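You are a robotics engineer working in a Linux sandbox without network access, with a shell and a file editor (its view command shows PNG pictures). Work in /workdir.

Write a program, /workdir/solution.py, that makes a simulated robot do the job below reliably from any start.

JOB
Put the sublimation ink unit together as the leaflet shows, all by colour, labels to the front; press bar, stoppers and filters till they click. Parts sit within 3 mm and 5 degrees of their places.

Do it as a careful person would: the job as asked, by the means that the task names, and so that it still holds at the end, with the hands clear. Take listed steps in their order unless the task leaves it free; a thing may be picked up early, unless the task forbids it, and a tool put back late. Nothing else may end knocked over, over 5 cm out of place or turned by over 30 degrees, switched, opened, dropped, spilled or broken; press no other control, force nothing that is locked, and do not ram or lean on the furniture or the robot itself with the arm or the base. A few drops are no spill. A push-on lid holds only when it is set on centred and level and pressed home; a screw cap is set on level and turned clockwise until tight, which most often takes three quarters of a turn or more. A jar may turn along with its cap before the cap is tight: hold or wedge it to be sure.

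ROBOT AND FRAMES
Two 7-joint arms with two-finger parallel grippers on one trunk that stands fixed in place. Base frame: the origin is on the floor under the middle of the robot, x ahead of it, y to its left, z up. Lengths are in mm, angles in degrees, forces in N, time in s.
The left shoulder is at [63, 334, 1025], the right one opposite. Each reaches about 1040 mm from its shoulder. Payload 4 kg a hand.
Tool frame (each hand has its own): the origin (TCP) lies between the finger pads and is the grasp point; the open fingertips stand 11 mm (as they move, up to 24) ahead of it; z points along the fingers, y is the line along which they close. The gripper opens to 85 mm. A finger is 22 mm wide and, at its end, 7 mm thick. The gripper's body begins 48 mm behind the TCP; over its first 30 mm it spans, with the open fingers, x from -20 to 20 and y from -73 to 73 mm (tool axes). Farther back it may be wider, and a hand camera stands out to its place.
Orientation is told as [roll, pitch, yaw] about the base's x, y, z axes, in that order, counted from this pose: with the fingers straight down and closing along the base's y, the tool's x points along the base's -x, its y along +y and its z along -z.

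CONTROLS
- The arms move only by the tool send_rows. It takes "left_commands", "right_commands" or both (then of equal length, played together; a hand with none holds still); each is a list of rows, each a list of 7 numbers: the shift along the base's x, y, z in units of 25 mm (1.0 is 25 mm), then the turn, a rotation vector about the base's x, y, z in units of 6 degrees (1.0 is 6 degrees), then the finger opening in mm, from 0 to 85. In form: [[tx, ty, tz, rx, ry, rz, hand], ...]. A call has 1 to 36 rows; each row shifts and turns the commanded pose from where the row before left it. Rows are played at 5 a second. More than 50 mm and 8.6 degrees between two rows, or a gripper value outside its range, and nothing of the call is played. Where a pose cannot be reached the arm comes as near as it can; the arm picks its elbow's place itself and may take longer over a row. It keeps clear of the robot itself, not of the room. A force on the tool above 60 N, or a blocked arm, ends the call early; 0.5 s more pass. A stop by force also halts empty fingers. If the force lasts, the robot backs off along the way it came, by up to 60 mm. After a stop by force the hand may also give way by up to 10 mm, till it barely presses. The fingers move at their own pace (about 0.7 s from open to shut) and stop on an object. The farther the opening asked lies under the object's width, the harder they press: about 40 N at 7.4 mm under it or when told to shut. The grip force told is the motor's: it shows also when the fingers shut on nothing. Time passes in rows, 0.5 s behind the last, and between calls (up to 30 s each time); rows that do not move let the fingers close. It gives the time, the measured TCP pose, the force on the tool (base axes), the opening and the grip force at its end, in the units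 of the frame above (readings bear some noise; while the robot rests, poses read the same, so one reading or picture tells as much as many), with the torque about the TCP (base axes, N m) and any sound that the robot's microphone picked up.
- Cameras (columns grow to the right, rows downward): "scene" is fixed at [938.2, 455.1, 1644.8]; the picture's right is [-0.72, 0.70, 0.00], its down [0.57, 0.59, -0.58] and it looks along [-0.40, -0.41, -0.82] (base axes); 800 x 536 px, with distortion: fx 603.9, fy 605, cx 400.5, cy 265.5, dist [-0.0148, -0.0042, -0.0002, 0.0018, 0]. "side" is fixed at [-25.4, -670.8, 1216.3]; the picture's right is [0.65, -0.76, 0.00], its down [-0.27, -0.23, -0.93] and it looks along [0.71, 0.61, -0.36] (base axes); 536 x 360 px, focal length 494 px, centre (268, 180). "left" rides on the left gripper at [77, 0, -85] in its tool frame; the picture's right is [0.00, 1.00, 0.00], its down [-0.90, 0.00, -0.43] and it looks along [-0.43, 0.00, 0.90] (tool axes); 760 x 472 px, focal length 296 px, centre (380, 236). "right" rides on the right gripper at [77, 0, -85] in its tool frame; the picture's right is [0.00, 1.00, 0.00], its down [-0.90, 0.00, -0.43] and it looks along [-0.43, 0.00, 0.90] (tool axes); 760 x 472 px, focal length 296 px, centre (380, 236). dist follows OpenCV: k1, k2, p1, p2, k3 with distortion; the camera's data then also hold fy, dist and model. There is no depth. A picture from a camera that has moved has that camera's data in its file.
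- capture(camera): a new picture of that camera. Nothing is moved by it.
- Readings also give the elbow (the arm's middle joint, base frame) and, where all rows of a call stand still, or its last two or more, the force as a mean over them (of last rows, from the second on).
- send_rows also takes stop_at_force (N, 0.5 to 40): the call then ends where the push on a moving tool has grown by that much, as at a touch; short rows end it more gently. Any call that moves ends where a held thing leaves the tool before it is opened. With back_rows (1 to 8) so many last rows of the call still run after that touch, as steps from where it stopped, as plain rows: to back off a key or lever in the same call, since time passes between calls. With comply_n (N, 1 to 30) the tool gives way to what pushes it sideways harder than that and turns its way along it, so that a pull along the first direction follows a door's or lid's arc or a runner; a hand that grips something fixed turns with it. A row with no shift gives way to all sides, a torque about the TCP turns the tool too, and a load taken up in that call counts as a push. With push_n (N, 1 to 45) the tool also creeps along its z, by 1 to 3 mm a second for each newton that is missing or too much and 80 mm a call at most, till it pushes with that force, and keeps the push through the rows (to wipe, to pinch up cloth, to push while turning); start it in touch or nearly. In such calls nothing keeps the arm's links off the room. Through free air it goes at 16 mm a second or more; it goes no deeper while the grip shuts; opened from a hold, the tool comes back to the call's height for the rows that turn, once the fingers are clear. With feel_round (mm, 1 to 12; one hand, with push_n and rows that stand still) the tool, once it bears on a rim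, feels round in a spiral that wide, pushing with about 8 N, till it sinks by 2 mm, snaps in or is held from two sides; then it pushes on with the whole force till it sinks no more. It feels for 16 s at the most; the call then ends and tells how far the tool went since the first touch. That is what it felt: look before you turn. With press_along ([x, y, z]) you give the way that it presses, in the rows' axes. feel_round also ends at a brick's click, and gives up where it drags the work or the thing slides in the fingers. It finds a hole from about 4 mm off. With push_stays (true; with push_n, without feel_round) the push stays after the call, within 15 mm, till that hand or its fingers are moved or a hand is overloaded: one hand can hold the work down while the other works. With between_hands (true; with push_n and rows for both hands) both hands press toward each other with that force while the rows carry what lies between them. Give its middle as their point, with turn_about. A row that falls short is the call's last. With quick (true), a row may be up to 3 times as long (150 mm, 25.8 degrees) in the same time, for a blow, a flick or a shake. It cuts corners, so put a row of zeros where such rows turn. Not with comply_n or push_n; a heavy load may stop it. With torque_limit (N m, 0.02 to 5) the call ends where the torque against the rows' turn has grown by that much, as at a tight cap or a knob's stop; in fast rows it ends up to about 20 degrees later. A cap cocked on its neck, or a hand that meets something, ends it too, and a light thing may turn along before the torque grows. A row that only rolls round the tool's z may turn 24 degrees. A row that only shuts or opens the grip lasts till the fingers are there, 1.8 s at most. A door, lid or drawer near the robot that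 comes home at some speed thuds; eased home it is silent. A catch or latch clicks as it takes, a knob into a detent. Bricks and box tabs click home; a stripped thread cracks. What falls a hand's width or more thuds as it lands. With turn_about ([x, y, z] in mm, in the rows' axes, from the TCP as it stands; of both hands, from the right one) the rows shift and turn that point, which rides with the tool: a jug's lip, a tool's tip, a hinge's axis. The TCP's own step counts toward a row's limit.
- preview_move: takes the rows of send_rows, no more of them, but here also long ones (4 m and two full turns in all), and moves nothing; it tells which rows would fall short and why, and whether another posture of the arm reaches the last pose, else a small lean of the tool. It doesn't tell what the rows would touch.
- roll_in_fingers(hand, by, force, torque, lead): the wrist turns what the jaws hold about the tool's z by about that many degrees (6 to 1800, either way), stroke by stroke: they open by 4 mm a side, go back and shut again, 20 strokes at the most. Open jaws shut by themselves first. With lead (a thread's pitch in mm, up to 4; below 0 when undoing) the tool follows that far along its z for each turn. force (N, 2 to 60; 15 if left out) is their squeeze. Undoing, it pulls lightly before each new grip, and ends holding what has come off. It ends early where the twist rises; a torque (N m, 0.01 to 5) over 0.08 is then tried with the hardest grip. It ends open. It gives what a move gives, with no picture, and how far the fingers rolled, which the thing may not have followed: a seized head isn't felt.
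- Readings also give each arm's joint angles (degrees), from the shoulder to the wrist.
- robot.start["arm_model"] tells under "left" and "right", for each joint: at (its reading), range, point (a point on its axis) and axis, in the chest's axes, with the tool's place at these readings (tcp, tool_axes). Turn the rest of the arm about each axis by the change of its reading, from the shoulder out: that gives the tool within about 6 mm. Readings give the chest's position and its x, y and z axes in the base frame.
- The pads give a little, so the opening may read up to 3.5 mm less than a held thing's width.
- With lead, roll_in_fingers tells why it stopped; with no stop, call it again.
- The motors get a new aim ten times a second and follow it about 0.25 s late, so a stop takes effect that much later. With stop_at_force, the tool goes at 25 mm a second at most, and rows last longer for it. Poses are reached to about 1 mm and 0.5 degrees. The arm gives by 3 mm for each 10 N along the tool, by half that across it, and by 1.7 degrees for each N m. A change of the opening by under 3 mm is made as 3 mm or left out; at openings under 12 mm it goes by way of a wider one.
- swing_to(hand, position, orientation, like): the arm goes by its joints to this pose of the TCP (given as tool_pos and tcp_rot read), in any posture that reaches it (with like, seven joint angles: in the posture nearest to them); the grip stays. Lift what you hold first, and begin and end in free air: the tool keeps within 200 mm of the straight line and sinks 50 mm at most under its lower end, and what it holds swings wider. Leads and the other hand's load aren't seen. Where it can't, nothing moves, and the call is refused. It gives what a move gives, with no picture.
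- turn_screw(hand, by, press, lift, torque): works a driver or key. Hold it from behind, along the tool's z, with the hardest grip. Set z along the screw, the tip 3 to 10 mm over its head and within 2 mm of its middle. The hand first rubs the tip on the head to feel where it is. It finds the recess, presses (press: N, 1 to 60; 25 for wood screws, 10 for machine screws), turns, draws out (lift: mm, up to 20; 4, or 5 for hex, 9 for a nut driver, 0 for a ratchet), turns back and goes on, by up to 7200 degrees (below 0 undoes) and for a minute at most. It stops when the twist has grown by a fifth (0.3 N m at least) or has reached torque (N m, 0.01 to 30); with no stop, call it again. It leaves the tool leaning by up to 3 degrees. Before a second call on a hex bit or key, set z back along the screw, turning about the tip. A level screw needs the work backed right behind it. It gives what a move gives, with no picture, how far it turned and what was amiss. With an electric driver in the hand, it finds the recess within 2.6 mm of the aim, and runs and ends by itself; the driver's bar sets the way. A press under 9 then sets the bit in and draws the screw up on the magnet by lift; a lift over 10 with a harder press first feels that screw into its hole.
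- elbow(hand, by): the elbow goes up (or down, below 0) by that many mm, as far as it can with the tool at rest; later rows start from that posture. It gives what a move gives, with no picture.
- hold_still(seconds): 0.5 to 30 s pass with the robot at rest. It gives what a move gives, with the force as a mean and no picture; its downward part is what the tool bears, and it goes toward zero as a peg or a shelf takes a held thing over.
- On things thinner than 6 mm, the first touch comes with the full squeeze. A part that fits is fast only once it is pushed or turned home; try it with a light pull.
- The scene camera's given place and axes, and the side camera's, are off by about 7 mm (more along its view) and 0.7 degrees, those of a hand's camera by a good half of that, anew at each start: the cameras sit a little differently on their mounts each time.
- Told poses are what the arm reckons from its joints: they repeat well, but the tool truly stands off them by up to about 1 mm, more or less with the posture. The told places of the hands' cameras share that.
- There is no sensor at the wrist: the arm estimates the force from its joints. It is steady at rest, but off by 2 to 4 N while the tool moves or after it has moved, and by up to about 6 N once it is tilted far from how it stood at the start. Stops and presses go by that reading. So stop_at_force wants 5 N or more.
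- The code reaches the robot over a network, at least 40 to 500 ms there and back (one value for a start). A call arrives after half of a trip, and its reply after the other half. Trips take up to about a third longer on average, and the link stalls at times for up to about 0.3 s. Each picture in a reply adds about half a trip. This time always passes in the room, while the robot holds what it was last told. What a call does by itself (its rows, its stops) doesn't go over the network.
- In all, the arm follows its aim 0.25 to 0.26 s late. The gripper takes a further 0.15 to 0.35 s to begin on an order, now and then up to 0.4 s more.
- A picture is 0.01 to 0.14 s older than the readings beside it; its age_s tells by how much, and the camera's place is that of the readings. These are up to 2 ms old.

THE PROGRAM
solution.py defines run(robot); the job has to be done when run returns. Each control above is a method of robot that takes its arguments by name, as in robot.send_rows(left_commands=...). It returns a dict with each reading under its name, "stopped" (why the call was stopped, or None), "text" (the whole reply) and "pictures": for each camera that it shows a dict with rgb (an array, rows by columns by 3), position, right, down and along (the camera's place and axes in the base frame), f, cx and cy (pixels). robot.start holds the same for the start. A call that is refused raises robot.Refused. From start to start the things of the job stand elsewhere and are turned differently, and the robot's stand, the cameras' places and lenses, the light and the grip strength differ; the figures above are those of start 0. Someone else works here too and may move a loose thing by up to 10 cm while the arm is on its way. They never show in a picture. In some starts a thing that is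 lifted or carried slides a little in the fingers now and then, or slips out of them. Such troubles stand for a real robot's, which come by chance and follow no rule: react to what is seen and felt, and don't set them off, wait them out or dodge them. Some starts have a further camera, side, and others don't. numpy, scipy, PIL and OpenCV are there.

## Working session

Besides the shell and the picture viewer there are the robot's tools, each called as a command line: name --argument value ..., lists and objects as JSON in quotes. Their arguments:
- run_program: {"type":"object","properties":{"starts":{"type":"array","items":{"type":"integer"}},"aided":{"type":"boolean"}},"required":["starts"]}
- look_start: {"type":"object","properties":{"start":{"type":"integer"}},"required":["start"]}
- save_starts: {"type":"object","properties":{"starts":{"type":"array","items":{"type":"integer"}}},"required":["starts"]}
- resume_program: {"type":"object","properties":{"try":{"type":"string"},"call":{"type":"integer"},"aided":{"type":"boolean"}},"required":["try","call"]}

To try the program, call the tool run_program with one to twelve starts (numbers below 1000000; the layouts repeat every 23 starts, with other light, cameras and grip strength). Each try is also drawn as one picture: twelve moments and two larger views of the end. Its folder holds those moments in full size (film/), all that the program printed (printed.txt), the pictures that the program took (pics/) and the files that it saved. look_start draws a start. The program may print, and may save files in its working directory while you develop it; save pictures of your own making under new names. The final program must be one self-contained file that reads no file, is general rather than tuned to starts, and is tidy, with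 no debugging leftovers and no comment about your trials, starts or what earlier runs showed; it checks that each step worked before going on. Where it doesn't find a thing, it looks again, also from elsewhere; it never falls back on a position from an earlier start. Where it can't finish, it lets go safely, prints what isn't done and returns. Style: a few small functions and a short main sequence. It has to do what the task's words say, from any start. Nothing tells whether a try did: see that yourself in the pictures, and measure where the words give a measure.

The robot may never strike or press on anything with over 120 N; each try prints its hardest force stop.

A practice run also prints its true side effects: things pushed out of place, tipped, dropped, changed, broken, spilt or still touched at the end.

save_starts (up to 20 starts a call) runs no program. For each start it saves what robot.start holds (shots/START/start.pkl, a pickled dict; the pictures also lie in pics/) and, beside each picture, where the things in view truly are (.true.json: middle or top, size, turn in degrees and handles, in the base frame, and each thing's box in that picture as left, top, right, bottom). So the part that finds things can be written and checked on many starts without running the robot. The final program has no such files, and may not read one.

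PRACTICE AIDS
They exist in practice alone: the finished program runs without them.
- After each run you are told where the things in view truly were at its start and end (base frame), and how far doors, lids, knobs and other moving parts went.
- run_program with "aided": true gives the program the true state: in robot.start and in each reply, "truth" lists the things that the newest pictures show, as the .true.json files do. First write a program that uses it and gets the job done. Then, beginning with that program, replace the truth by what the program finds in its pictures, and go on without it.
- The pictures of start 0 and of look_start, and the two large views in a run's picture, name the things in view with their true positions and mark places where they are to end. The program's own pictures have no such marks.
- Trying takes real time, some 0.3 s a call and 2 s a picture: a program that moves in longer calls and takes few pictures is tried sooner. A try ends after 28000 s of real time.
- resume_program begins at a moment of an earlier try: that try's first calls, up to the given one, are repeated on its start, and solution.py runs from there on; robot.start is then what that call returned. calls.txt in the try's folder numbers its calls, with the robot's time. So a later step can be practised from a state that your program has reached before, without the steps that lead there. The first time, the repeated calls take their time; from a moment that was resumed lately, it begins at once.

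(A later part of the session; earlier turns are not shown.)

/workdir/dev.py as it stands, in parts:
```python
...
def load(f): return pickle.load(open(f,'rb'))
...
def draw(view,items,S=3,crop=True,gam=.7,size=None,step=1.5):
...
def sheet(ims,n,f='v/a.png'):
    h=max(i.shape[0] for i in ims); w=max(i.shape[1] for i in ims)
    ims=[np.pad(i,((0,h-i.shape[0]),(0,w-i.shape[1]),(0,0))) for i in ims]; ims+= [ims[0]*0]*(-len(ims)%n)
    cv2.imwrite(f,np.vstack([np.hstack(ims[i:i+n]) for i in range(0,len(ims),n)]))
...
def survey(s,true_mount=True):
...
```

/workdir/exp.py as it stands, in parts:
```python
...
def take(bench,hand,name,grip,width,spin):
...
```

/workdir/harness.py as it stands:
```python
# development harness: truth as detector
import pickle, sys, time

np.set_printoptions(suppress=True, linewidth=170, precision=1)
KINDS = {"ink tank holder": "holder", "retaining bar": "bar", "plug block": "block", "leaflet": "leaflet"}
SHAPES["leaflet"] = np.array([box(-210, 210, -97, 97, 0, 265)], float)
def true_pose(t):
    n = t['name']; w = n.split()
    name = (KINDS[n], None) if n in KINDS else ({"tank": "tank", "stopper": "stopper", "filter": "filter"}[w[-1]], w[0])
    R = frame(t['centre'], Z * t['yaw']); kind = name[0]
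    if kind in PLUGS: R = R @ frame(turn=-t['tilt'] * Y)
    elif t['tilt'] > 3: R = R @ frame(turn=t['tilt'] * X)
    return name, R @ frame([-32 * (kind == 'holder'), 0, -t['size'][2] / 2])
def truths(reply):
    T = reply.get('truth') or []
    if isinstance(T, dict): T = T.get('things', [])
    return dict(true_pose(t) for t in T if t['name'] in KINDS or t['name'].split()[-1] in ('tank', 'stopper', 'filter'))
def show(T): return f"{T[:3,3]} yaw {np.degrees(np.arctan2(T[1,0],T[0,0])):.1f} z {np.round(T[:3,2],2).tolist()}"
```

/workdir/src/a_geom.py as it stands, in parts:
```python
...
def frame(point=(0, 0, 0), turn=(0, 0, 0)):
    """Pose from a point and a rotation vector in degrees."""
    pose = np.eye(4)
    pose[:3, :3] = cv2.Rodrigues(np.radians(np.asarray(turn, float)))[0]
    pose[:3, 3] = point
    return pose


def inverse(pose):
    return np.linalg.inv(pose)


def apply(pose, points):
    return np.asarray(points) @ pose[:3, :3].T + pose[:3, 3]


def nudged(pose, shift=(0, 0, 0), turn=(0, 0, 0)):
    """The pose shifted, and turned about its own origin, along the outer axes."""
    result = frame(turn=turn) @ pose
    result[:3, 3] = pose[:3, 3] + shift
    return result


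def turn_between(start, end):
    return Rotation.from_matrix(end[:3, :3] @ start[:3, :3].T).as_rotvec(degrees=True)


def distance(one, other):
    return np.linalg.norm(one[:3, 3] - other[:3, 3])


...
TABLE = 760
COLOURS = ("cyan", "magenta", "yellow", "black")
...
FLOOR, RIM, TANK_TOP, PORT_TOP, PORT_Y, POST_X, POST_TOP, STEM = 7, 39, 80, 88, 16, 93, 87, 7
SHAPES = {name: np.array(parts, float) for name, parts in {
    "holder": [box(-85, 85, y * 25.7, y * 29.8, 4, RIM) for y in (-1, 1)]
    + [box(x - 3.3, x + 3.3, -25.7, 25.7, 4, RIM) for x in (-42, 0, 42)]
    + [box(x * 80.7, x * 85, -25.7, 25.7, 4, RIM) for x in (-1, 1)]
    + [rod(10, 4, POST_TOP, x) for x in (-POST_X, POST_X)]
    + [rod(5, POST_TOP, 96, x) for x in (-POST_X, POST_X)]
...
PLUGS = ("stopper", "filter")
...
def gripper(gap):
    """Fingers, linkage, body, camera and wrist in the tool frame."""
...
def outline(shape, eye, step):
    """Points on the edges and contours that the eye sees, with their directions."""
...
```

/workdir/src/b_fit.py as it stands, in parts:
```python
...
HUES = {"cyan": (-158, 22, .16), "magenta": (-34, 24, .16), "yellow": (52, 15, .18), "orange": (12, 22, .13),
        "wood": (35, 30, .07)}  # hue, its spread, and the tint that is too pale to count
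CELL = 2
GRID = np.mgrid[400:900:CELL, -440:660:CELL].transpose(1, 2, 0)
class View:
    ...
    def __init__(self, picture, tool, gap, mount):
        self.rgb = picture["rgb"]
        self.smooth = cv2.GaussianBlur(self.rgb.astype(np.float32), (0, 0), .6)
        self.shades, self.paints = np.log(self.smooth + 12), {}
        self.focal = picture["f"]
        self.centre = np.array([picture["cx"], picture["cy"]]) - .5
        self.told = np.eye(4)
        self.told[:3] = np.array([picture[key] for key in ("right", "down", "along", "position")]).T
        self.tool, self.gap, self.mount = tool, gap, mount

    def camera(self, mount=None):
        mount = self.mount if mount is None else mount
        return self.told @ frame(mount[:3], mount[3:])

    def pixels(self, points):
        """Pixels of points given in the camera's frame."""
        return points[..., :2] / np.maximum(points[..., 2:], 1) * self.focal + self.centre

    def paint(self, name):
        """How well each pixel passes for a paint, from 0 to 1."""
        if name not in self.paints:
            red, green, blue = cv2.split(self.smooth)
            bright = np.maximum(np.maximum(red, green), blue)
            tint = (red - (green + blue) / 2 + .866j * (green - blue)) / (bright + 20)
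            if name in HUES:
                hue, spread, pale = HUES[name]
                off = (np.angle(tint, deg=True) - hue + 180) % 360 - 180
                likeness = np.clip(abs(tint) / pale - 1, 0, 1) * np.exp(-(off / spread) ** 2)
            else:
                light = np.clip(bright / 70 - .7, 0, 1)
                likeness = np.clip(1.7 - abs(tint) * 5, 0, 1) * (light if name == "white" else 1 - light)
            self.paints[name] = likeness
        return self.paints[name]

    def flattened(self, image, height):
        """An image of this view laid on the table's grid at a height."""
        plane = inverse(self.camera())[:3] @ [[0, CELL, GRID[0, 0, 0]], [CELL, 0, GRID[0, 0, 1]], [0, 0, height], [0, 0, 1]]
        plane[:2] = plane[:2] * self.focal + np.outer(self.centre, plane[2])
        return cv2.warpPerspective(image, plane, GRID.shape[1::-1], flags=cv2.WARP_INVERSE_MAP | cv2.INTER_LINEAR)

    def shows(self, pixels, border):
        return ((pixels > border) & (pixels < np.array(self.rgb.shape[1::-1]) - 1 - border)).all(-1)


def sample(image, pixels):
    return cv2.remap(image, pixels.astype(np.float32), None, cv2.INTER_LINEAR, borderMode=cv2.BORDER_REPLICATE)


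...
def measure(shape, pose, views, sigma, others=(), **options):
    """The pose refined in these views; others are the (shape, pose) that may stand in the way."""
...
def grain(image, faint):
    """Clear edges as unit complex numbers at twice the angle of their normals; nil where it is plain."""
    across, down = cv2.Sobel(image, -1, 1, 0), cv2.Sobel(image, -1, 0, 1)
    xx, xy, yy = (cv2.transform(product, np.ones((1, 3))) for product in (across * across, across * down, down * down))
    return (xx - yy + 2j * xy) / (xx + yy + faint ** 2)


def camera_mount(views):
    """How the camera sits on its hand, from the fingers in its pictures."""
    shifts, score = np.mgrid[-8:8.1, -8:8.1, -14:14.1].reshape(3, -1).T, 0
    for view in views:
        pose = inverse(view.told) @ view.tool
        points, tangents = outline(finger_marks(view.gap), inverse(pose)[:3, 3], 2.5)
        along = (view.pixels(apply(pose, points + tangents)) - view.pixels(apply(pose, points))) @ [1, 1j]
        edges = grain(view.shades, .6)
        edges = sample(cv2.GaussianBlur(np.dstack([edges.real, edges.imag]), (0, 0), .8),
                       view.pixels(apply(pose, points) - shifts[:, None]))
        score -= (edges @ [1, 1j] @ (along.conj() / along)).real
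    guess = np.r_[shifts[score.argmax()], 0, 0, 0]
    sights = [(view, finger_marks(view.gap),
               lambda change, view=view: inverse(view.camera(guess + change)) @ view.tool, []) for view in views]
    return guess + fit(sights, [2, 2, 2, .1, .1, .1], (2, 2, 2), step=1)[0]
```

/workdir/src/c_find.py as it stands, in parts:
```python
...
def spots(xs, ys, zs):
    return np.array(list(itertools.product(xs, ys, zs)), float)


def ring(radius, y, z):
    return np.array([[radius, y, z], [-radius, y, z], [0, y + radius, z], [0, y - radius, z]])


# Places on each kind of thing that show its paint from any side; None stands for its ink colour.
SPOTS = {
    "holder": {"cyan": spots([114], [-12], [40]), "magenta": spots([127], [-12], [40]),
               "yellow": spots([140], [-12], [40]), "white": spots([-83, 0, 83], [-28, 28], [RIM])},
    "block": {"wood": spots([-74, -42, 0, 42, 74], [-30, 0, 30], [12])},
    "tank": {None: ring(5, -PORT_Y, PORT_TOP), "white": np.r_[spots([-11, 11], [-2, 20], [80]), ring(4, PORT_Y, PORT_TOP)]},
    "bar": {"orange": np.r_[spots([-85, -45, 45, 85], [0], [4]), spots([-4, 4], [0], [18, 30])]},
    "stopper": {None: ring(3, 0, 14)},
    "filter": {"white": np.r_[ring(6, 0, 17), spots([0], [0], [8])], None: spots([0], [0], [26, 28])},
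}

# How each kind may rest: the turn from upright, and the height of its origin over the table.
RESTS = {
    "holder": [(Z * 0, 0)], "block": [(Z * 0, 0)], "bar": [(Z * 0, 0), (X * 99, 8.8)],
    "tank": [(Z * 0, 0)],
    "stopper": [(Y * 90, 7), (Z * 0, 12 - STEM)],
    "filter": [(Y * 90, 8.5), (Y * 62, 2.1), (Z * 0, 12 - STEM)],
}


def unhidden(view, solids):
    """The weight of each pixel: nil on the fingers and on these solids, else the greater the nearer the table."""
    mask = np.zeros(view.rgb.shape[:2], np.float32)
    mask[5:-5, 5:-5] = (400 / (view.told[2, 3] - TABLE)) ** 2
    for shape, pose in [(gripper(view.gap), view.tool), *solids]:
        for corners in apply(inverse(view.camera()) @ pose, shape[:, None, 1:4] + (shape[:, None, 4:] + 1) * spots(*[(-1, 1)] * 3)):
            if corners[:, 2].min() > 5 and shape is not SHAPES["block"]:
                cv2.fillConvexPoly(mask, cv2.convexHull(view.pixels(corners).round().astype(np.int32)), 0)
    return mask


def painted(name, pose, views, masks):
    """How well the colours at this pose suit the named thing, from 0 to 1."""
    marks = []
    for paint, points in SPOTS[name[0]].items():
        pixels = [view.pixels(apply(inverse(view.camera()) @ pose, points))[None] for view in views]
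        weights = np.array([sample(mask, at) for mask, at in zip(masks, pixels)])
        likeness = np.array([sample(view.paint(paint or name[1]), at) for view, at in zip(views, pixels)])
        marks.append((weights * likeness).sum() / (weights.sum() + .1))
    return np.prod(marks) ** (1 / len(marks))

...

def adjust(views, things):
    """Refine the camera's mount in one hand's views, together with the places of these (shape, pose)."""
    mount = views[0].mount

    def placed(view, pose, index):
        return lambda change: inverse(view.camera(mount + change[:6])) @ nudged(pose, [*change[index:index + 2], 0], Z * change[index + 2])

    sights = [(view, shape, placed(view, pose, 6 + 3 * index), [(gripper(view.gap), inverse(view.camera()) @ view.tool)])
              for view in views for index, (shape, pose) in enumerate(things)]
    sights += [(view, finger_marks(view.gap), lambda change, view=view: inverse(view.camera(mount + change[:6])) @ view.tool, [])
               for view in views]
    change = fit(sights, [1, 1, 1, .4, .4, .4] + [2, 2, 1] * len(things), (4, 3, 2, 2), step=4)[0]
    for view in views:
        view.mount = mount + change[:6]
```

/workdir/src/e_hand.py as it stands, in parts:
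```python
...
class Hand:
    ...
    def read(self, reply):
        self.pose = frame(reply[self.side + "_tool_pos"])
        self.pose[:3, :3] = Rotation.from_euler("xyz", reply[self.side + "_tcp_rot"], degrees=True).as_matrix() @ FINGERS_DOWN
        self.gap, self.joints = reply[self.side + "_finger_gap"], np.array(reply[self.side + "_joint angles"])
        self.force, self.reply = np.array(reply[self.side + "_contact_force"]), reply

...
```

```bash
cd /workdir && cat v/o1.txt v/o2.txt; top -bn1 | head -12; free -m
```

```text
23 88s  ho 0.63| bl 0.65| ba 0.52|cta 0.54|mta 0.58|yta 0.61|bta 0.39|52s|cst 0.71|mst 0.57|yst 0.59|bst 0.24 ERR 265.4 168|cfi 0.64|mfi 0.58|yfi 0.63|bfi 0.29 ERR 443.3 35
24 83s  ho 0.55| bl 0.42| ba 0.61|cta 0.57|mta 0.62|yta 0.64|bta 0.43|47s|cst 0.44|mst 0.32|yst 0.26 ERR 8.7 86|bst 0.27 ERR 84.2 38|cfi 0.22 ERR 372.0 135|mfi 0.45|yfi 0.41|bfi 0.31
25 79s  ho 0.57| bl 0.58| ba 0.45|cta 0.53|mta 0.57|yta 0.53|bta 0.51|44s|cst 0.56 ERR 167.1 90|mst 0.68|yst 0.74|bst 0.46|cfi 0.26 ERR 292.6 62|mfi 0.66|yfi 0.64|bfi 0.52
26 80s  ho 0.62| bl 0.77| ba 0.43|cta 0.60|mta 0.49|yta 0.58|bta 0.42|44s|cst 0.68|mst 0.62|yst 0.74|bst 0.28 ERR 142.5 178|cfi 0.59|mfi 0.56|yfi 0.57|bfi 0.51
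27 93s  ho 0.58| bl 0.40| ba 0.62|cta 0.50|mta 0.43|yta 0.58|bta 0.40|56s|cst 0.74|mst 0.67|yst 0.71|bst 0.28 ERR 79.9 74|cfi 0.72|mfi 0.55|yfi 0.41|bfi 0.37 ERR 1.6 28
28 91s  ho 0.56| bl 0.66| ba 0.56|cta 0.44|mta 0.52|yta 0.50|bta 0.41|56s|cst 0.66|mst 0.60|yst 0.73|bst 0.37 ERR 100.7 90|cfi 0.37|mfi 0.63|yfi 0.64|bfi 0.17 ERR 402.6 90
32 82s  ho 0.60| bl 0.64| ba 0.74|cta 0.56|mta 0.59|yta 0.58|bta 0.58|45s|cst 0.61|mst 0.66|yst 0.59|bst 0.43 ERR 76.3 90|cfi 0.66|mfi 0.64|yfi 0.67|bfi 0.30 ERR 326.5 90
33 88s  ho 0.48 ERR 3.2 0| bl 0.59 ERR 3.7 0| ba 0.64|cta 0.39 ERR 3.2 1|mta 0.40 ERR 3.0 0|yta 0.44 ERR 3.6 0|bta 0.36|53s|cst 0.49|mst 0.42|yst 0.50|bst 0.42|cfi 0.46|mfi 0.44|yfi 0.25|bfi 0.29 ERR 2.5 104
34 88s  ho 0.68| bl 0.66| ba 0.69|cta 0.48|mta 0.55|yta 0.52|bta 0.43|50s|cst 0.50|mst 0.54|yst 0.39 ERR 5.4 170|bst 0.26 ERR 679.1 167|cfi 0.47|mfi 0.36|yfi 0.48|bfi 0.35
35 80s  ho 0.51| bl 0.73| ba 0.50|cta 0.44|mta 0.46|yta 0.50|bta 0.40|45s|cst 0.53|mst 0.50|yst 0.56|bst 0.32 ERR 105.4 90|cfi 0.22 ERR 366.6 59|mfi 0.46|yfi 0.34|bfi 0.22 ERR 175.2 90
36 92s  ho 0.59| bl 0.61| ba 0.69|cta 0.65|mta 0.59|yta 0.56|bta 0.43|57s|cst 0.61|mst 0.63|yst 0.57|bst 0.71|cfi 0.54|mfi 0.49|yfi 0.34|bfi 0.35
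37 85s  ho 0.60| bl 0.74| ba 0.73|cta 0.56|mta 0.43|yta 0.48|bta 0.45|51s|cst 0.55|mst 0.51|yst 0.56|bst 0.55|cfi 0.56|mfi 0.37|yfi 0.30|bfi 0.50
top - 15:22:28 up  1:56,  0 users,  load average: 3.92, 3.71, 2.28
Tasks: 85 total, 3 running, 82 sleep, 0 d-sleep, 0 stopped, 0 zombie
%Cpu(s):100.0 us,  0.0 sy,  0.0 ni,  0.0 id,  0.0 wa,  0.0 hi,  0.0 si,  0.0 st 
MiB Mem :   3984.7 total,   2437.2 free,   1375.5 used,    393.9 buff/cache     
MiB Swap:      0.0 total,      0.0 free,      0.0 used.   2609.2 avail Mem 

  PID USER      PR  NI    VIRT    RES    SHR S  %CPU  %MEM     TIME+ COMMAND
 3042 agent     20   0 1058732 601388  48340 R  93.8  14.7   9:35.15 python3.13
 3041 agent     20   0 1036992 579620  48292 R  89.2  14.2   9:38.64 python3.13
 3068 agent     20   0    8484   5556   3300 R   9.4   0.1   0:00.02 top
 2071 root      20   0       0      0      0 I   4.7   0.0   0:14.80 kdamond.0
    1 root      10 -10   66068  13452   9984 S   0.0   0.3   0:31.67 process_a+
               total        used        free      shared  buff/cache   available
Mem:            3984        1375        2437          13         393        2609
Swap:              0           0           0
```

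```bash
cd /workdir && sleep 100; tail -n3 v/o1.txt v/o2.txt; cat > u6.py <<'E'
from dev import *
ims=[]
for s,n in ((24,('filter','cyan')),(24,('stopper','yellow')),(23,('filter','black')),(28,('filter','black')),(35,('filter','cyan')),(23,('stopper','black')),(24,('stopper','black')),(26,('stopper','black')),(27,('stopper','black')),(32,('stopper','black')),(34,('stopper','black')),(35,('stopper','black'))):
    V,T=survey(s); c=apply(T[n],Z*12); L=[]
    for v in V:
        p=apply(inverse(v.camera()),c); px=v.pixels(p)
        if v.shows(px,10) and sample(unhidden(v,[]),px[None,None])[0,0]>0: L.append((np.linalg.norm(p),v,px))
    L.sort(key=lambda l:l[0])
    for d,v,px in L[:2]+L[-2:]:
        im=cv2.resize(cv2.getRectSubPix((255*(v.rgb[...,::-1]/255.)**.6).astype(np.uint8),(48,48),tuple(px)),None,fx=4,fy=4,interpolation=cv2.INTER_CUBIC)
        cv2.putText(im,'%d %d'%(s,d),(2,14),0,.5,(0,255,0)); ims.append(im)
sheet(ims,8)
E
python u6.py
```

```text
==> v/o1.txt <==
28 91s  ho 0.56| bl 0.66| ba 0.56|cta 0.44|mta 0.52|yta 0.50|bta 0.41|56s|cst 0.66|mst 0.60|yst 0.73|bst 0.37 ERR 100.7 90|cfi 0.37|mfi 0.63|yfi 0.64|bfi 0.17 ERR 402.6 90
29 87s  ho 0.53| bl 0.74| ba 0.56|cta 0.40|mta 0.60|yta 0.49|bta 0.39|50s|cst 0.58|mst 0.55|yst 0.56|bst 0.20 ERR 4.9 157|cfi 0.49|mfi 0.54|yfi 0.57|bfi 0.56 ERR 1.3 19
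30 91s  ho 0.40 ERR 4.2 0| bl 0.32 ERR 3.5 1| ba 0.30 ERR 3.1 1|cta 0.30 ERR 3.1 0|mta 0.43 ERR 3.2 0|yta 0.35|bta 0.28|52s|cst 0.57|mst 0.33 ERR 3.1 166|yst 0.59|bst 0.43|cfi 0.58|mfi 0.57|yfi 0.53|bfi 0.42

==> v/o2.txt <==
37 85s  ho 0.60| bl 0.74| ba 0.73|cta 0.56|mta 0.43|yta 0.48|bta 0.45|51s|cst 0.55|mst 0.51|yst 0.56|bst 0.55|cfi 0.56|mfi 0.37|yfi 0.30|bfi 0.50
38 82s  ho 0.43 ERR 3.0 0| bl 0.50| ba 0.30 ERR 4.4 99|cta 0.41 ERR 3.3 0|mta 0.44|yta 0.39|bta 0.40|50s|cst 0.52|mst 0.54|yst 0.51|bst 0.27 ERR 125.1 26|cfi 0.63|mfi 0.53|yfi 0.56|bfi 0.28 ERR 2.1 129
39 83s  ho 0.54| bl 0.62| ba 0.57|cta 0.39|mta 0.35|yta 0.47|bta 0.41|48s|cst 0.66|mst 0.65|yst 0.62|bst 0.65|cfi 0.59|mfi 0.61|yfi 0.65|bfi 0.33 ERR 1.8 106
```

View /workdir/v/a.png

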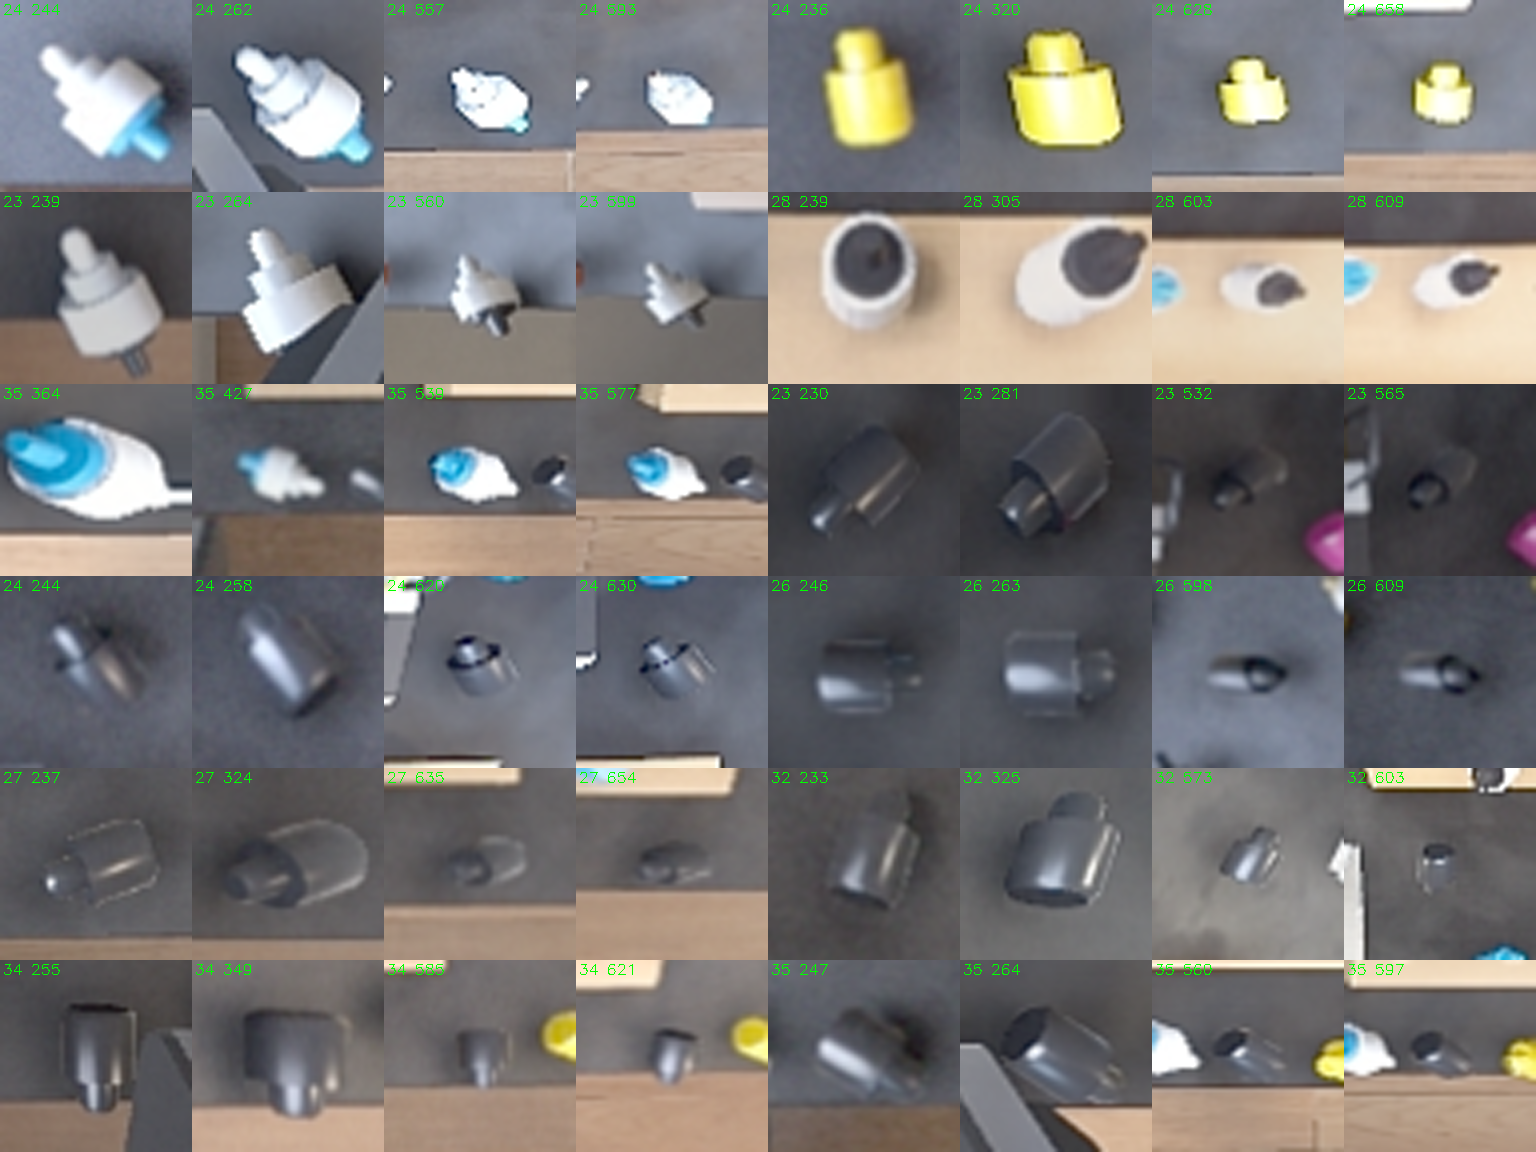

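```bash
cd /workdir && python - <<'E'
s=open('src/b_fit.py').read()
s=s.replace("self.shades, self.paints = np.log(self.smooth + 12), {}","self.paints = {}")
s=s.replace("grain(view.shades, .6)","grain(view.smooth, .6)")
s=s.replace("    across, down = cv2.Sobel(image, -1, 1, 0), cv2.Sobel(image, -1, 0, 1)","    shades = np.log(image + 12)\n    across, down = cv2.Sobel(shades, -1, 1, 0), cv2.Sobel(shades, -1, 0, 1)")
s=s.replace("self.paints[name] = likeness\n        return self.paints[name]","self.paints[name] = np.uint8(likeness * 255)\n        return self.paints[name]")
s=s.replace('from 0 to 1."""\n        if name','from 0 to 255."""\n        if name')
open('src/b_fit.py','w').write(s)
s=open('src/c_find.py').read()
s=s[:s.index('# Places on each')]+'''# Places on each kind of thing that show its paint from any side; None stands for its ink colour.
SPOTS = {
    "holder": {"magenta": spots([127], [-12], [40]), "cyan": spots([114], [-12], [40]),
               "yellow": spots([140], [-12], [40]), "white": spots([-83, 0, 83], [-28, 28], [RIM])},
    "block": {"wood": spots([0, -74, -42, 42, 74], [0, -30, 30], [12])},
    "tank": {"white": np.r_[spots([-11, 11], [0, 20], [80]), ring(4, PORT_Y, PORT_TOP)], None: ring(5, -PORT_Y, PORT_TOP)},
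    "bar": {"orange": np.r_[spots([-4, 4], [0], [18, 30]), spots([-85, -45, 45, 85], [0], [4])]},
    "stopper": {None: np.r_[spots([0], [0], [13, 4]), ring(5, 0, 17)]},
    "filter": {"white": np.r_[ring(7, 0, 15), spots([0], [0], [4, 9])], None: spots([0], [0], [25, 28])},
}

# How each kind may rest: the turn from upright, the height of its origin, and the paint all round it.
RESTS = {
    "holder": [(Z * 0, 0, None)], "block": [(Z * 0, 0, "black")], "bar": [(Z * 0, 0, None), (X * 99, 8.8, None)],
    "tank": [(Z * 0, 0, None)],
    "stopper": [(Y * 90, 7, "black"), (Z * 0, 12 - STEM, "wood")],
    "filter": [(Y * 90, 8.5, "black"), (Y * 62, 2.1, "black"), (Z * 0, 12 - STEM, "wood")],
}


def unhidden(view, solids):
    """The weight of each pixel: nil on the fingers and on these solids, else the greater the nearer the table."""
    rows, columns = np.indices(view.rgb.shape[:2], np.float32) - np.float32(view.centre[::-1, None, None])
    mask = (300 / (view.told[2, 3] - TABLE)) ** 4 / (1 + (rows ** 2 + columns ** 2) / view.focal ** 2) ** 2
    mask = np.pad(np.float32(mask[5:-5, 5:-5]), 5)
    for shape, pose in [(gripper(view.gap), view.tool), *solids]:
        for corners in apply(inverse(view.camera()) @ pose, shape[:, None, 1:4] + (shape[:, None, 4:] + 1) * spots(*[(-1, 1)] * 3)):
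            if corners[:, 2].min() > 5 and shape is not SHAPES["block"]:
                cv2.fillConvexPoly(mask, cv2.convexHull(view.pixels(corners).round().astype(np.int32)), 0)
    return mask


def colouring(name, pose, ground=None):
    """The paints to be expected of a thing at this pose, each with its places."""
    paints = [(paint or name[1], apply(pose, places)) for paint, places in SPOTS[name[0]].items()]
    if ground:
        reach = np.abs(SHAPES[name[0]][:, 4:6]).max(0) + 9
        around = apply(pose, spots([-reach[0], reach[0]], [-reach[1], reach[1]], [0, 25]))
        paints.append((ground, np.c_[around[:, :2], np.full(8, pose[2, 3] + (STEM if ground == "wood" else 0))]))
    return paints


def rating(name, pose, views, masks, ground=None):
    """How well colours and edges in these views suit the named thing at this pose, from 0 to 1."""
    paints = colouring(name, pose, ground)
    marks, weights = np.zeros(len(paints) + 1), np.full(len(paints) + 1, .02)
    for view, mask in zip(views, masks):
        back = inverse(view.camera())
        points, tangents = outline(SHAPES[name[0]], inverse(back @ pose)[:3, 3], 2)
        pixels, ahead = (view.pixels(apply(back @ pose, points + tangents * way))[None] for way in (0, .1))
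        along = (ahead - pixels) @ [1, 1j]
        edges = grain(view.smooth, .4)
        seen = [(-(sample(edges.view(np.float32).reshape(*edges.shape, 2), pixels) @ [1, 1j] * along.conj() / (along + 1e-9)).real, pixels)]
        for paint, places in paints:
            pixels = view.pixels(apply(back, places))[None]
            seen.append((sample(view.paint(paint), pixels) / 255, pixels))
        marks += [(mark * sample(mask, pixels)).mean() for mark, pixels in seen]
        weights += [sample(mask, pixels).mean() for _, pixels in seen]
    marks /= weights
    return marks[0] * np.prod(marks[1:]) ** (1 / len(paints))


def guesses(name, views, masks, level):
    """Poses on the table at which the views agree on the thing's colours and outline, best first."""
    @functools.cache
    def layer(height, paint):
        total, weights = 0, .05
        for view, mask in zip(views, masks):
            weight = view.flattened(mask, height)
            flat = view.flattened(view.paint(paint), height) / np.float32(255) if paint else grain(view.flattened(view.smooth, height), .8)
            total, weights = total + flat * weight, weights + weight
        return (total / weights).ravel()

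    def layers(points, paint):
        return [(layer(round(z / 4) * 4, paint), round(x / CELL) * GRID.shape[1] + round(y / CELL)) for x, y, z in points]

    shape, found = SHAPES[name[0]], []
    size = np.linalg.norm(shape[:, 1:4] + shape[:, 4:], axis=1).max()
    for turn, height, ground in RESTS[name[0]]:
        rest = frame(Z * (TABLE + level + height), turn)
        points, tangents = outline(shape, rest[2, :3] * 1000, 1.5 + size / 20)
        for yaw in np.arange(0, 360 if turn.any() or name[0] not in PLUGS else 1, min(15, 350 / size)):
            pose = frame(turn=Z * yaw) @ rest
            paints = [layers(places, paint) for paint, places in colouring(name, pose, ground)]
            cells, scores = np.flatnonzero(paints[0][0][0] > .15) - paints[0][0][1], 1
            for places in paints:
                scores = scores * np.mean([flat.take(cells + shift, mode="clip") for flat, shift in places], 0) ** (1 / len(paints))
                keep = scores > max(.25, .6 * scores.max(initial=0))
                cells, scores = cells[keep], scores[keep]
            along = np.complex64(tangents @ pose[:2, :3].T @ [1j, 1])
            edges = sum(flat.take(cells + shift, mode="clip") * way.conj() ** 2 for way, (flat, shift) in zip(along, layers(apply(pose, points), None)))
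            scores *= -edges.real / sum(abs(along) ** 2)
            found += [(scores[i], nudged(pose, [*GRID.reshape(-1, 2)[cells[i] % (GRID.size // 2)], 0]), ground) for i in np.argsort(-scores)[:4]]
    return sorted(found, key=lambda guess: -guess[0])


def find(name, views, others, level=0):
    """Likely poses of a thing in these views, each with its rating, best first."""
    masks = [unhidden(view, others) for view in views]
    tried, found, ranked = [], [], guesses(name, views, masks, level)
    for score, guess, ground in ranked:
        if len(tried) > 5 or score < .6 * ranked[0][0]:
            break
        if all(distance(guess, pose) > 8 or np.linalg.norm(turn_between(guess, pose)) > 25 for pose in tried):
            tried.append(guess)
            near = sorted(views, key=lambda view: distance(view.told, guess))[:4]
            pose = measure(SHAPES[name[0]], guess, near, (3, 3, 0, 0, 0, 10), others, reaches=(4, 3, 2, 2))[0]
            found.append((rating(name, pose, views, masks, ground), pose))
            print('   ',name,show(guess),'%.2f rating %.2f'%(score,found[-1][0])) if DEBUG else 0
    return sorted(found, key=lambda result: -result[0])


'''+s[s.index('def adjust'):]
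open('src/c_find.py','w').write(s)
E
cat > u5.py <<'E'
from dev import *
import dev,os
dev.DEBUG=len(sys.argv)>3
BIG=[('holder',None),('block',None),('bar',None)]+[('tank',c) for c in COLOURS]
SMALL=[(k,c) for c in COLOURS for k in ('filter','stopper')]
def err(n,p,t):
    c=Z*SHAPES[n[0]][:,3].mean(); d=np.linalg.norm(apply(p,c)-apply(t,c))
    if n[0] in PLUGS: a=np.degrees(np.arccos(np.clip(p[:3,2]@t[:3,2],-1,1)))
    else: a=min(np.linalg.norm(turn_between(q,t)) for q in ([p] if n[0] in('tank','holder') else [p,p@frame(turn=Z*180)]))
    return d,a
def go(names,W,found,T):
    out=[]
    for n in names:
        R=find(n,W,[(SHAPES[m[0]],q) for m,q in found.items()])
        if not R: out.append(f'{n} NONE'); continue
        c,p=R[0]; found[n]=p; d,a=err(n,p,T[n]); rival=max([r for r,q in R if err(n,q,T[n])[0]>15],default=0)
        out.append(f"{(n[1] or ' ')[0]}{n[0][0]} {c*100:.0f}"+(f'/{rival*100:.0f}' if rival>.6*c else '')+(f' ERR {d:.0f} {a:.0f}' if d>4 or a>10 else ''))
        if d>15: found[n]=T[n]
    return out
def prepared(s,redo=False):
    V,T=survey(s,False); f=f'v/big{s}.pkl'; out=[]
    high=[v for v in V if abs(v.told[2,3]-1190)<5 and v.told[2,2]<-.95]; low=[v for v in V if v.told[2,3]<1010]
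    if redo or not os.path.exists(f):
        M={}; found={}
        for side in('left','right'):
            W=[v for v in V if v.side==side]; m=camera_mount(W[:5])
            for v in W: v.mount=m
        out=go(BIG,high,found,T)
        for side in('left','right'):
            W=[v for v in V if v.side==side and not any(v is l for l in low)]; adjust(W,[(SHAPES[m[0]],q) for m,q in found.items() if m[0]!='bar']); M[side]=W[0].mount
        for v in V: v.mount=M[v.side]
        for n in found: found[n]=measure(SHAPES[n[0]],found[n],high,(2,2,0,0,0,2),[(SHAPES[m[0]],q) for m,q in found.items() if m!=n],reaches=(3,2,2))[0]
        out.append('max %.1f'%max(err(n,found[n],T[n])[0] for n in found)); pickle.dump((M,found),open(f,'wb'))
    M,found=load(f)
    for v in V: v.mount=M[v.side]
    return V,T,high,low,found,out
if __name__=='__main__':
  for s in eval(sys.argv[1]):
    t0=time.time(); V,T,high,low,found,out=prepared(s,'b' in sys.argv[2])
    if 'p' in sys.argv[2]: out+=go(SMALL,high+low,found,T)
    print(s,'%.0fs'%(time.time()-t0),'|'.join(out),flush=True)
E
export OMP_NUM_THREADS=1 OPENBLAS_NUM_THREADS=1; python -m cProfile -s tottime u5.py 24, bp 2>&1 | cut -c1-220 | head -24
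```

```text
24 53s  h 61| b 46| b 66|ct 61|mt 71|yt 70|bt 15/15 ERR 19 0|max 1.8|cf 24|cs 41|mf 37|ms 35|yf 25|ys 24|bf 34|bs 9/9 ERR 236 30
         5808067 function calls (5767474 primitive calls) in 54.202 seconds

   Ordered by: internal time

   ncalls  tottime  percall  cumtime  percall filename:lineno(function)
     1836   10.241    0.006   15.144    0.008 <string>:311(grain)
     4888    7.008    0.001    7.008    0.001 {warpPerspective}
   101037    3.182    0.000    3.182    0.000 {method 'reduce' of 'numpy.ufunc' objects}
     3672    2.764    0.001    2.764    0.001 {Sobel}
    10670    2.389    0.000    4.610    0.000 <string>:127(hidden)
   155983    2.334    0.000    2.334    0.000 {method 'take' of 'numpy.ndarray' objects}
     5508    1.914    0.000    1.914    0.000 {transform}
       15    1.823    0.122   26.827    1.788 <string>:408(guesses)
     1846    1.587    0.001    7.072    0.004 <string>:141(outline)
      199    1.397    0.007   17.248    0.087 <string>:410(layer)
     2634    1.025    0.000    1.324    0.001 <string>:202(paint)
   141745    1.009    0.000    2.206    0.000 <string>:436(<genexpr>)
   467949    0.865    0.000    0.865    0.000 {built-in method builtins.round}
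    24181    0.738    0.000    0.738    0.000 <string>:198(pixels)
     9145    0.665    0.000    0.665    0.000 {remap}
        2    0.664    0.332    2.112    1.056 <string>:319(camera_mount)
    23380    0.624    0.000    1.199    0.000 _linalg.py:557(inv)
    26696    0.595    0.000    0.595    0.000 {Rodrigues}
```

```bash
cd /workdir && python - <<'E'
s=open('src/c_find.py').read()
s=s.replace("""                keep = scores > max(.25, .6 * scores.max(initial=0))
                cells, scores = cells[keep], scores[keep]
""","""                cells, scores = cells[scores > .35], scores[scores > .35]
""")
s=s.replace("    marks /= weights\n","    marks /= weights\n    if DEBUG: print(marks,end='')\n")
open('src/c_find.py','w').write(s)
E
cat > u7.py <<'E'
from u5 import *
dev.DEBUG=True; ims=[]
V,T,high,low,found,out=prepared(24); W=high+low; others=[(SHAPES[m[0]],T[m]) for m in found]; masks=[unhidden(v,others) for v in W]
for n in SMALL:
    near=sorted(W,key=lambda view: distance(view.told,T[n]))[:4]
    p,sh,_=measure(SHAPES[n[0]],T[n],near,(2,2,0,0,0,5),others,reaches=(3,2,2)); print(n,(p-T[n])[:3,3],'%.2f'%sh,end=' ')
    for v in near:
        rating(n,p,[v],[unhidden(v,others)]); 
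    print()
    for v in near: ims.append(draw(v,[(SHAPES[n[0]],p)],S=4,size=(190,190),gam=.7))
sheet(ims,8)
E
python u7.py
```

```text
('filter', 'cyan') [ 0.1 -0.2  0. ] 0.60 [0.4 1.  0.9][0.2 0.9 0.4][0.4 0.  0. ][0. 0. 0.]
('stopper', 'cyan') [-0.7 -0.1  0. ] 0.52 [0.5 0.9][0.6 0.9][0.4 0.8][0.6 0.8]
('filter', 'magenta') [-0.8 -0.9  0. ] 0.62 [0.4 0.9 1. ][0.6 0.8 0.5][0. 0. 0.][0. 0. 0.]
('stopper', 'magenta') [-1.  -0.6  0. ] 0.51 [0.9 0.5][0.6 0.6][0. 0.][0. 0.]
('filter', 'yellow') [-0.8 -0.8  0. ] 0.55 [0.5 1.  0.8][0.5 0.9 0. ][0. 0. 0.][0. 0. 0.]
('stopper', 'yellow') [-0.3 -0.6  0. ] 0.45 [0.4 0.9][0. 0.][0.3 0.6][0.3 0.2]
('filter', 'black') [-0.3 -0.7  0. ] 0.43 [0.7 0.6 0.5][0.6 0.7 0.6][0.4 0.8 0.7][0.3 0.9 1. ]
('stopper', 'black') [-0.2 -1.1  0. ] 0.33 [0.  0.7][0.2 0.5][0.5 0.3][0.3 0.1]
```

View /workdir/v/a.png

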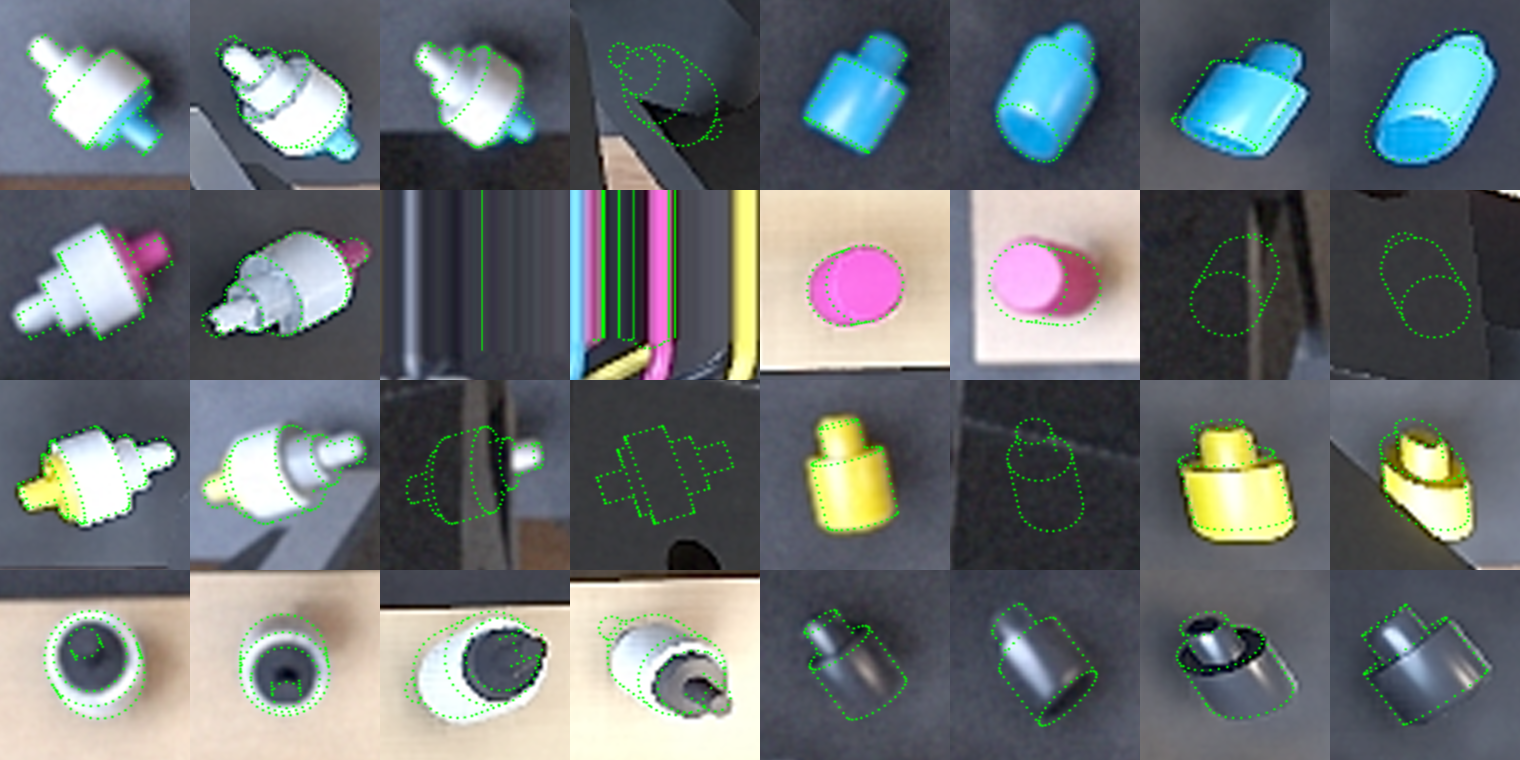

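```bash
cd /workdir && python - <<'E'
s=open('src/b_fit.py').read()
a=s.index("    def paint(self"); b=s.index("    def flattened")
s=s[:a]+'''    @functools.cached_property
    def edges(self):
        edges = grain(self.smooth, .5)
        return np.dstack([edges.real, edges.imag])

    def paint(self, name):
        """How well each pixel passes for a paint, from 0 to 255."""
        if name not in self.paints:
            red, green, blue = cv2.split(self.smooth)
            bright = np.maximum(np.maximum(red, green), blue)
            tint = (red - (green + blue) / 2 + .866j * (green - blue)) / (bright + 20)
            grey, light = np.clip(1.7 - abs(tint) * 5, 0, 1), np.clip(bright / 70 - .7, 0, 1)
            if name in HUES:
                hue, spread, pale = HUES[name]
                off = (np.angle(tint, deg=True) - hue + 180) % 360 - 180
                likeness = np.clip(abs(tint) / pale - 1, 0, 1) * np.exp(-(off / spread) ** 2)
            elif name in ("black", "white"):
                likeness = grey * (light if name == "white" else 1 - light)
            else:
                busy = cv2.GaussianBlur(np.hypot(*cv2.split(cv2.GaussianBlur(self.edges, (0, 0), 1.2))), (0, 0), 1.5)
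                busy = np.clip(busy * 3.3 - .45, 0, 1)
                likeness = grey * (busy * np.clip((260 - bright) / 110, 0, 1) if name == "glossy" else (1 - busy) * (1 - .7 * light))
            self.paints[name] = np.uint8(likeness * 255)
        return self.paints[name]

'''+s[b:]
s=s.replace('''        edges = grain(view.smooth, .6)
        edges = sample(cv2.GaussianBlur(np.dstack([edges.real, edges.imag]), (0, 0), .8),
                       view.pixels(apply(pose, points) - shifts[:, None]))
''','''        edges = sample(cv2.GaussianBlur(view.edges, (0, 0), .8), view.pixels(apply(pose, points) - shifts[:, None]))
''')
open('src/b_fit.py','w').write(s)
s=open('src/c_find.py').read()
s=s.replace('''        edges = grain(view.smooth, .4)
        seen = [(-(sample(edges.view(np.float32).reshape(*edges.shape, 2), pixels) @ [1, 1j]''','''        seen = [(-(sample(view.edges, pixels) @ [1, 1j]''')
s=s.replace('7, "black")','7, "bare")').replace('8.5, "black")','8.5, "bare")').replace('2.1, "black")','2.1, "bare")').replace('0, "black")]','0, "bare")]')
s=s.replace('''    paints = [(paint or name[1], apply''','''    ink = "glossy" if name == ("stopper", "black") and ground == "bare" else name[1]
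    paints = [(paint or ink, apply''')
s=s.replace("if DEBUG: print(marks,end='')","if DEBUG: print(np.round(marks,2).tolist(),end='')")
open('src/c_find.py','w').write(s)
E
cat > u8.py <<'E'
from u5 import *
ims=[]
for s in (23,27,32,36):
    V,T=survey(s); v=[v for v in V if v.told[2,3]<1010][-2]
    ims+=[cv2.resize(i,None,fx=.66,fy=.66,interpolation=cv2.INTER_AREA)[:230] for i in (draw(v,[],S=1),np.dstack([v.paint('glossy')]*3),np.dstack([v.paint('bare')]*3))]
sheet(ims,3)
E
python u8.py
```

```text
(no output)
```

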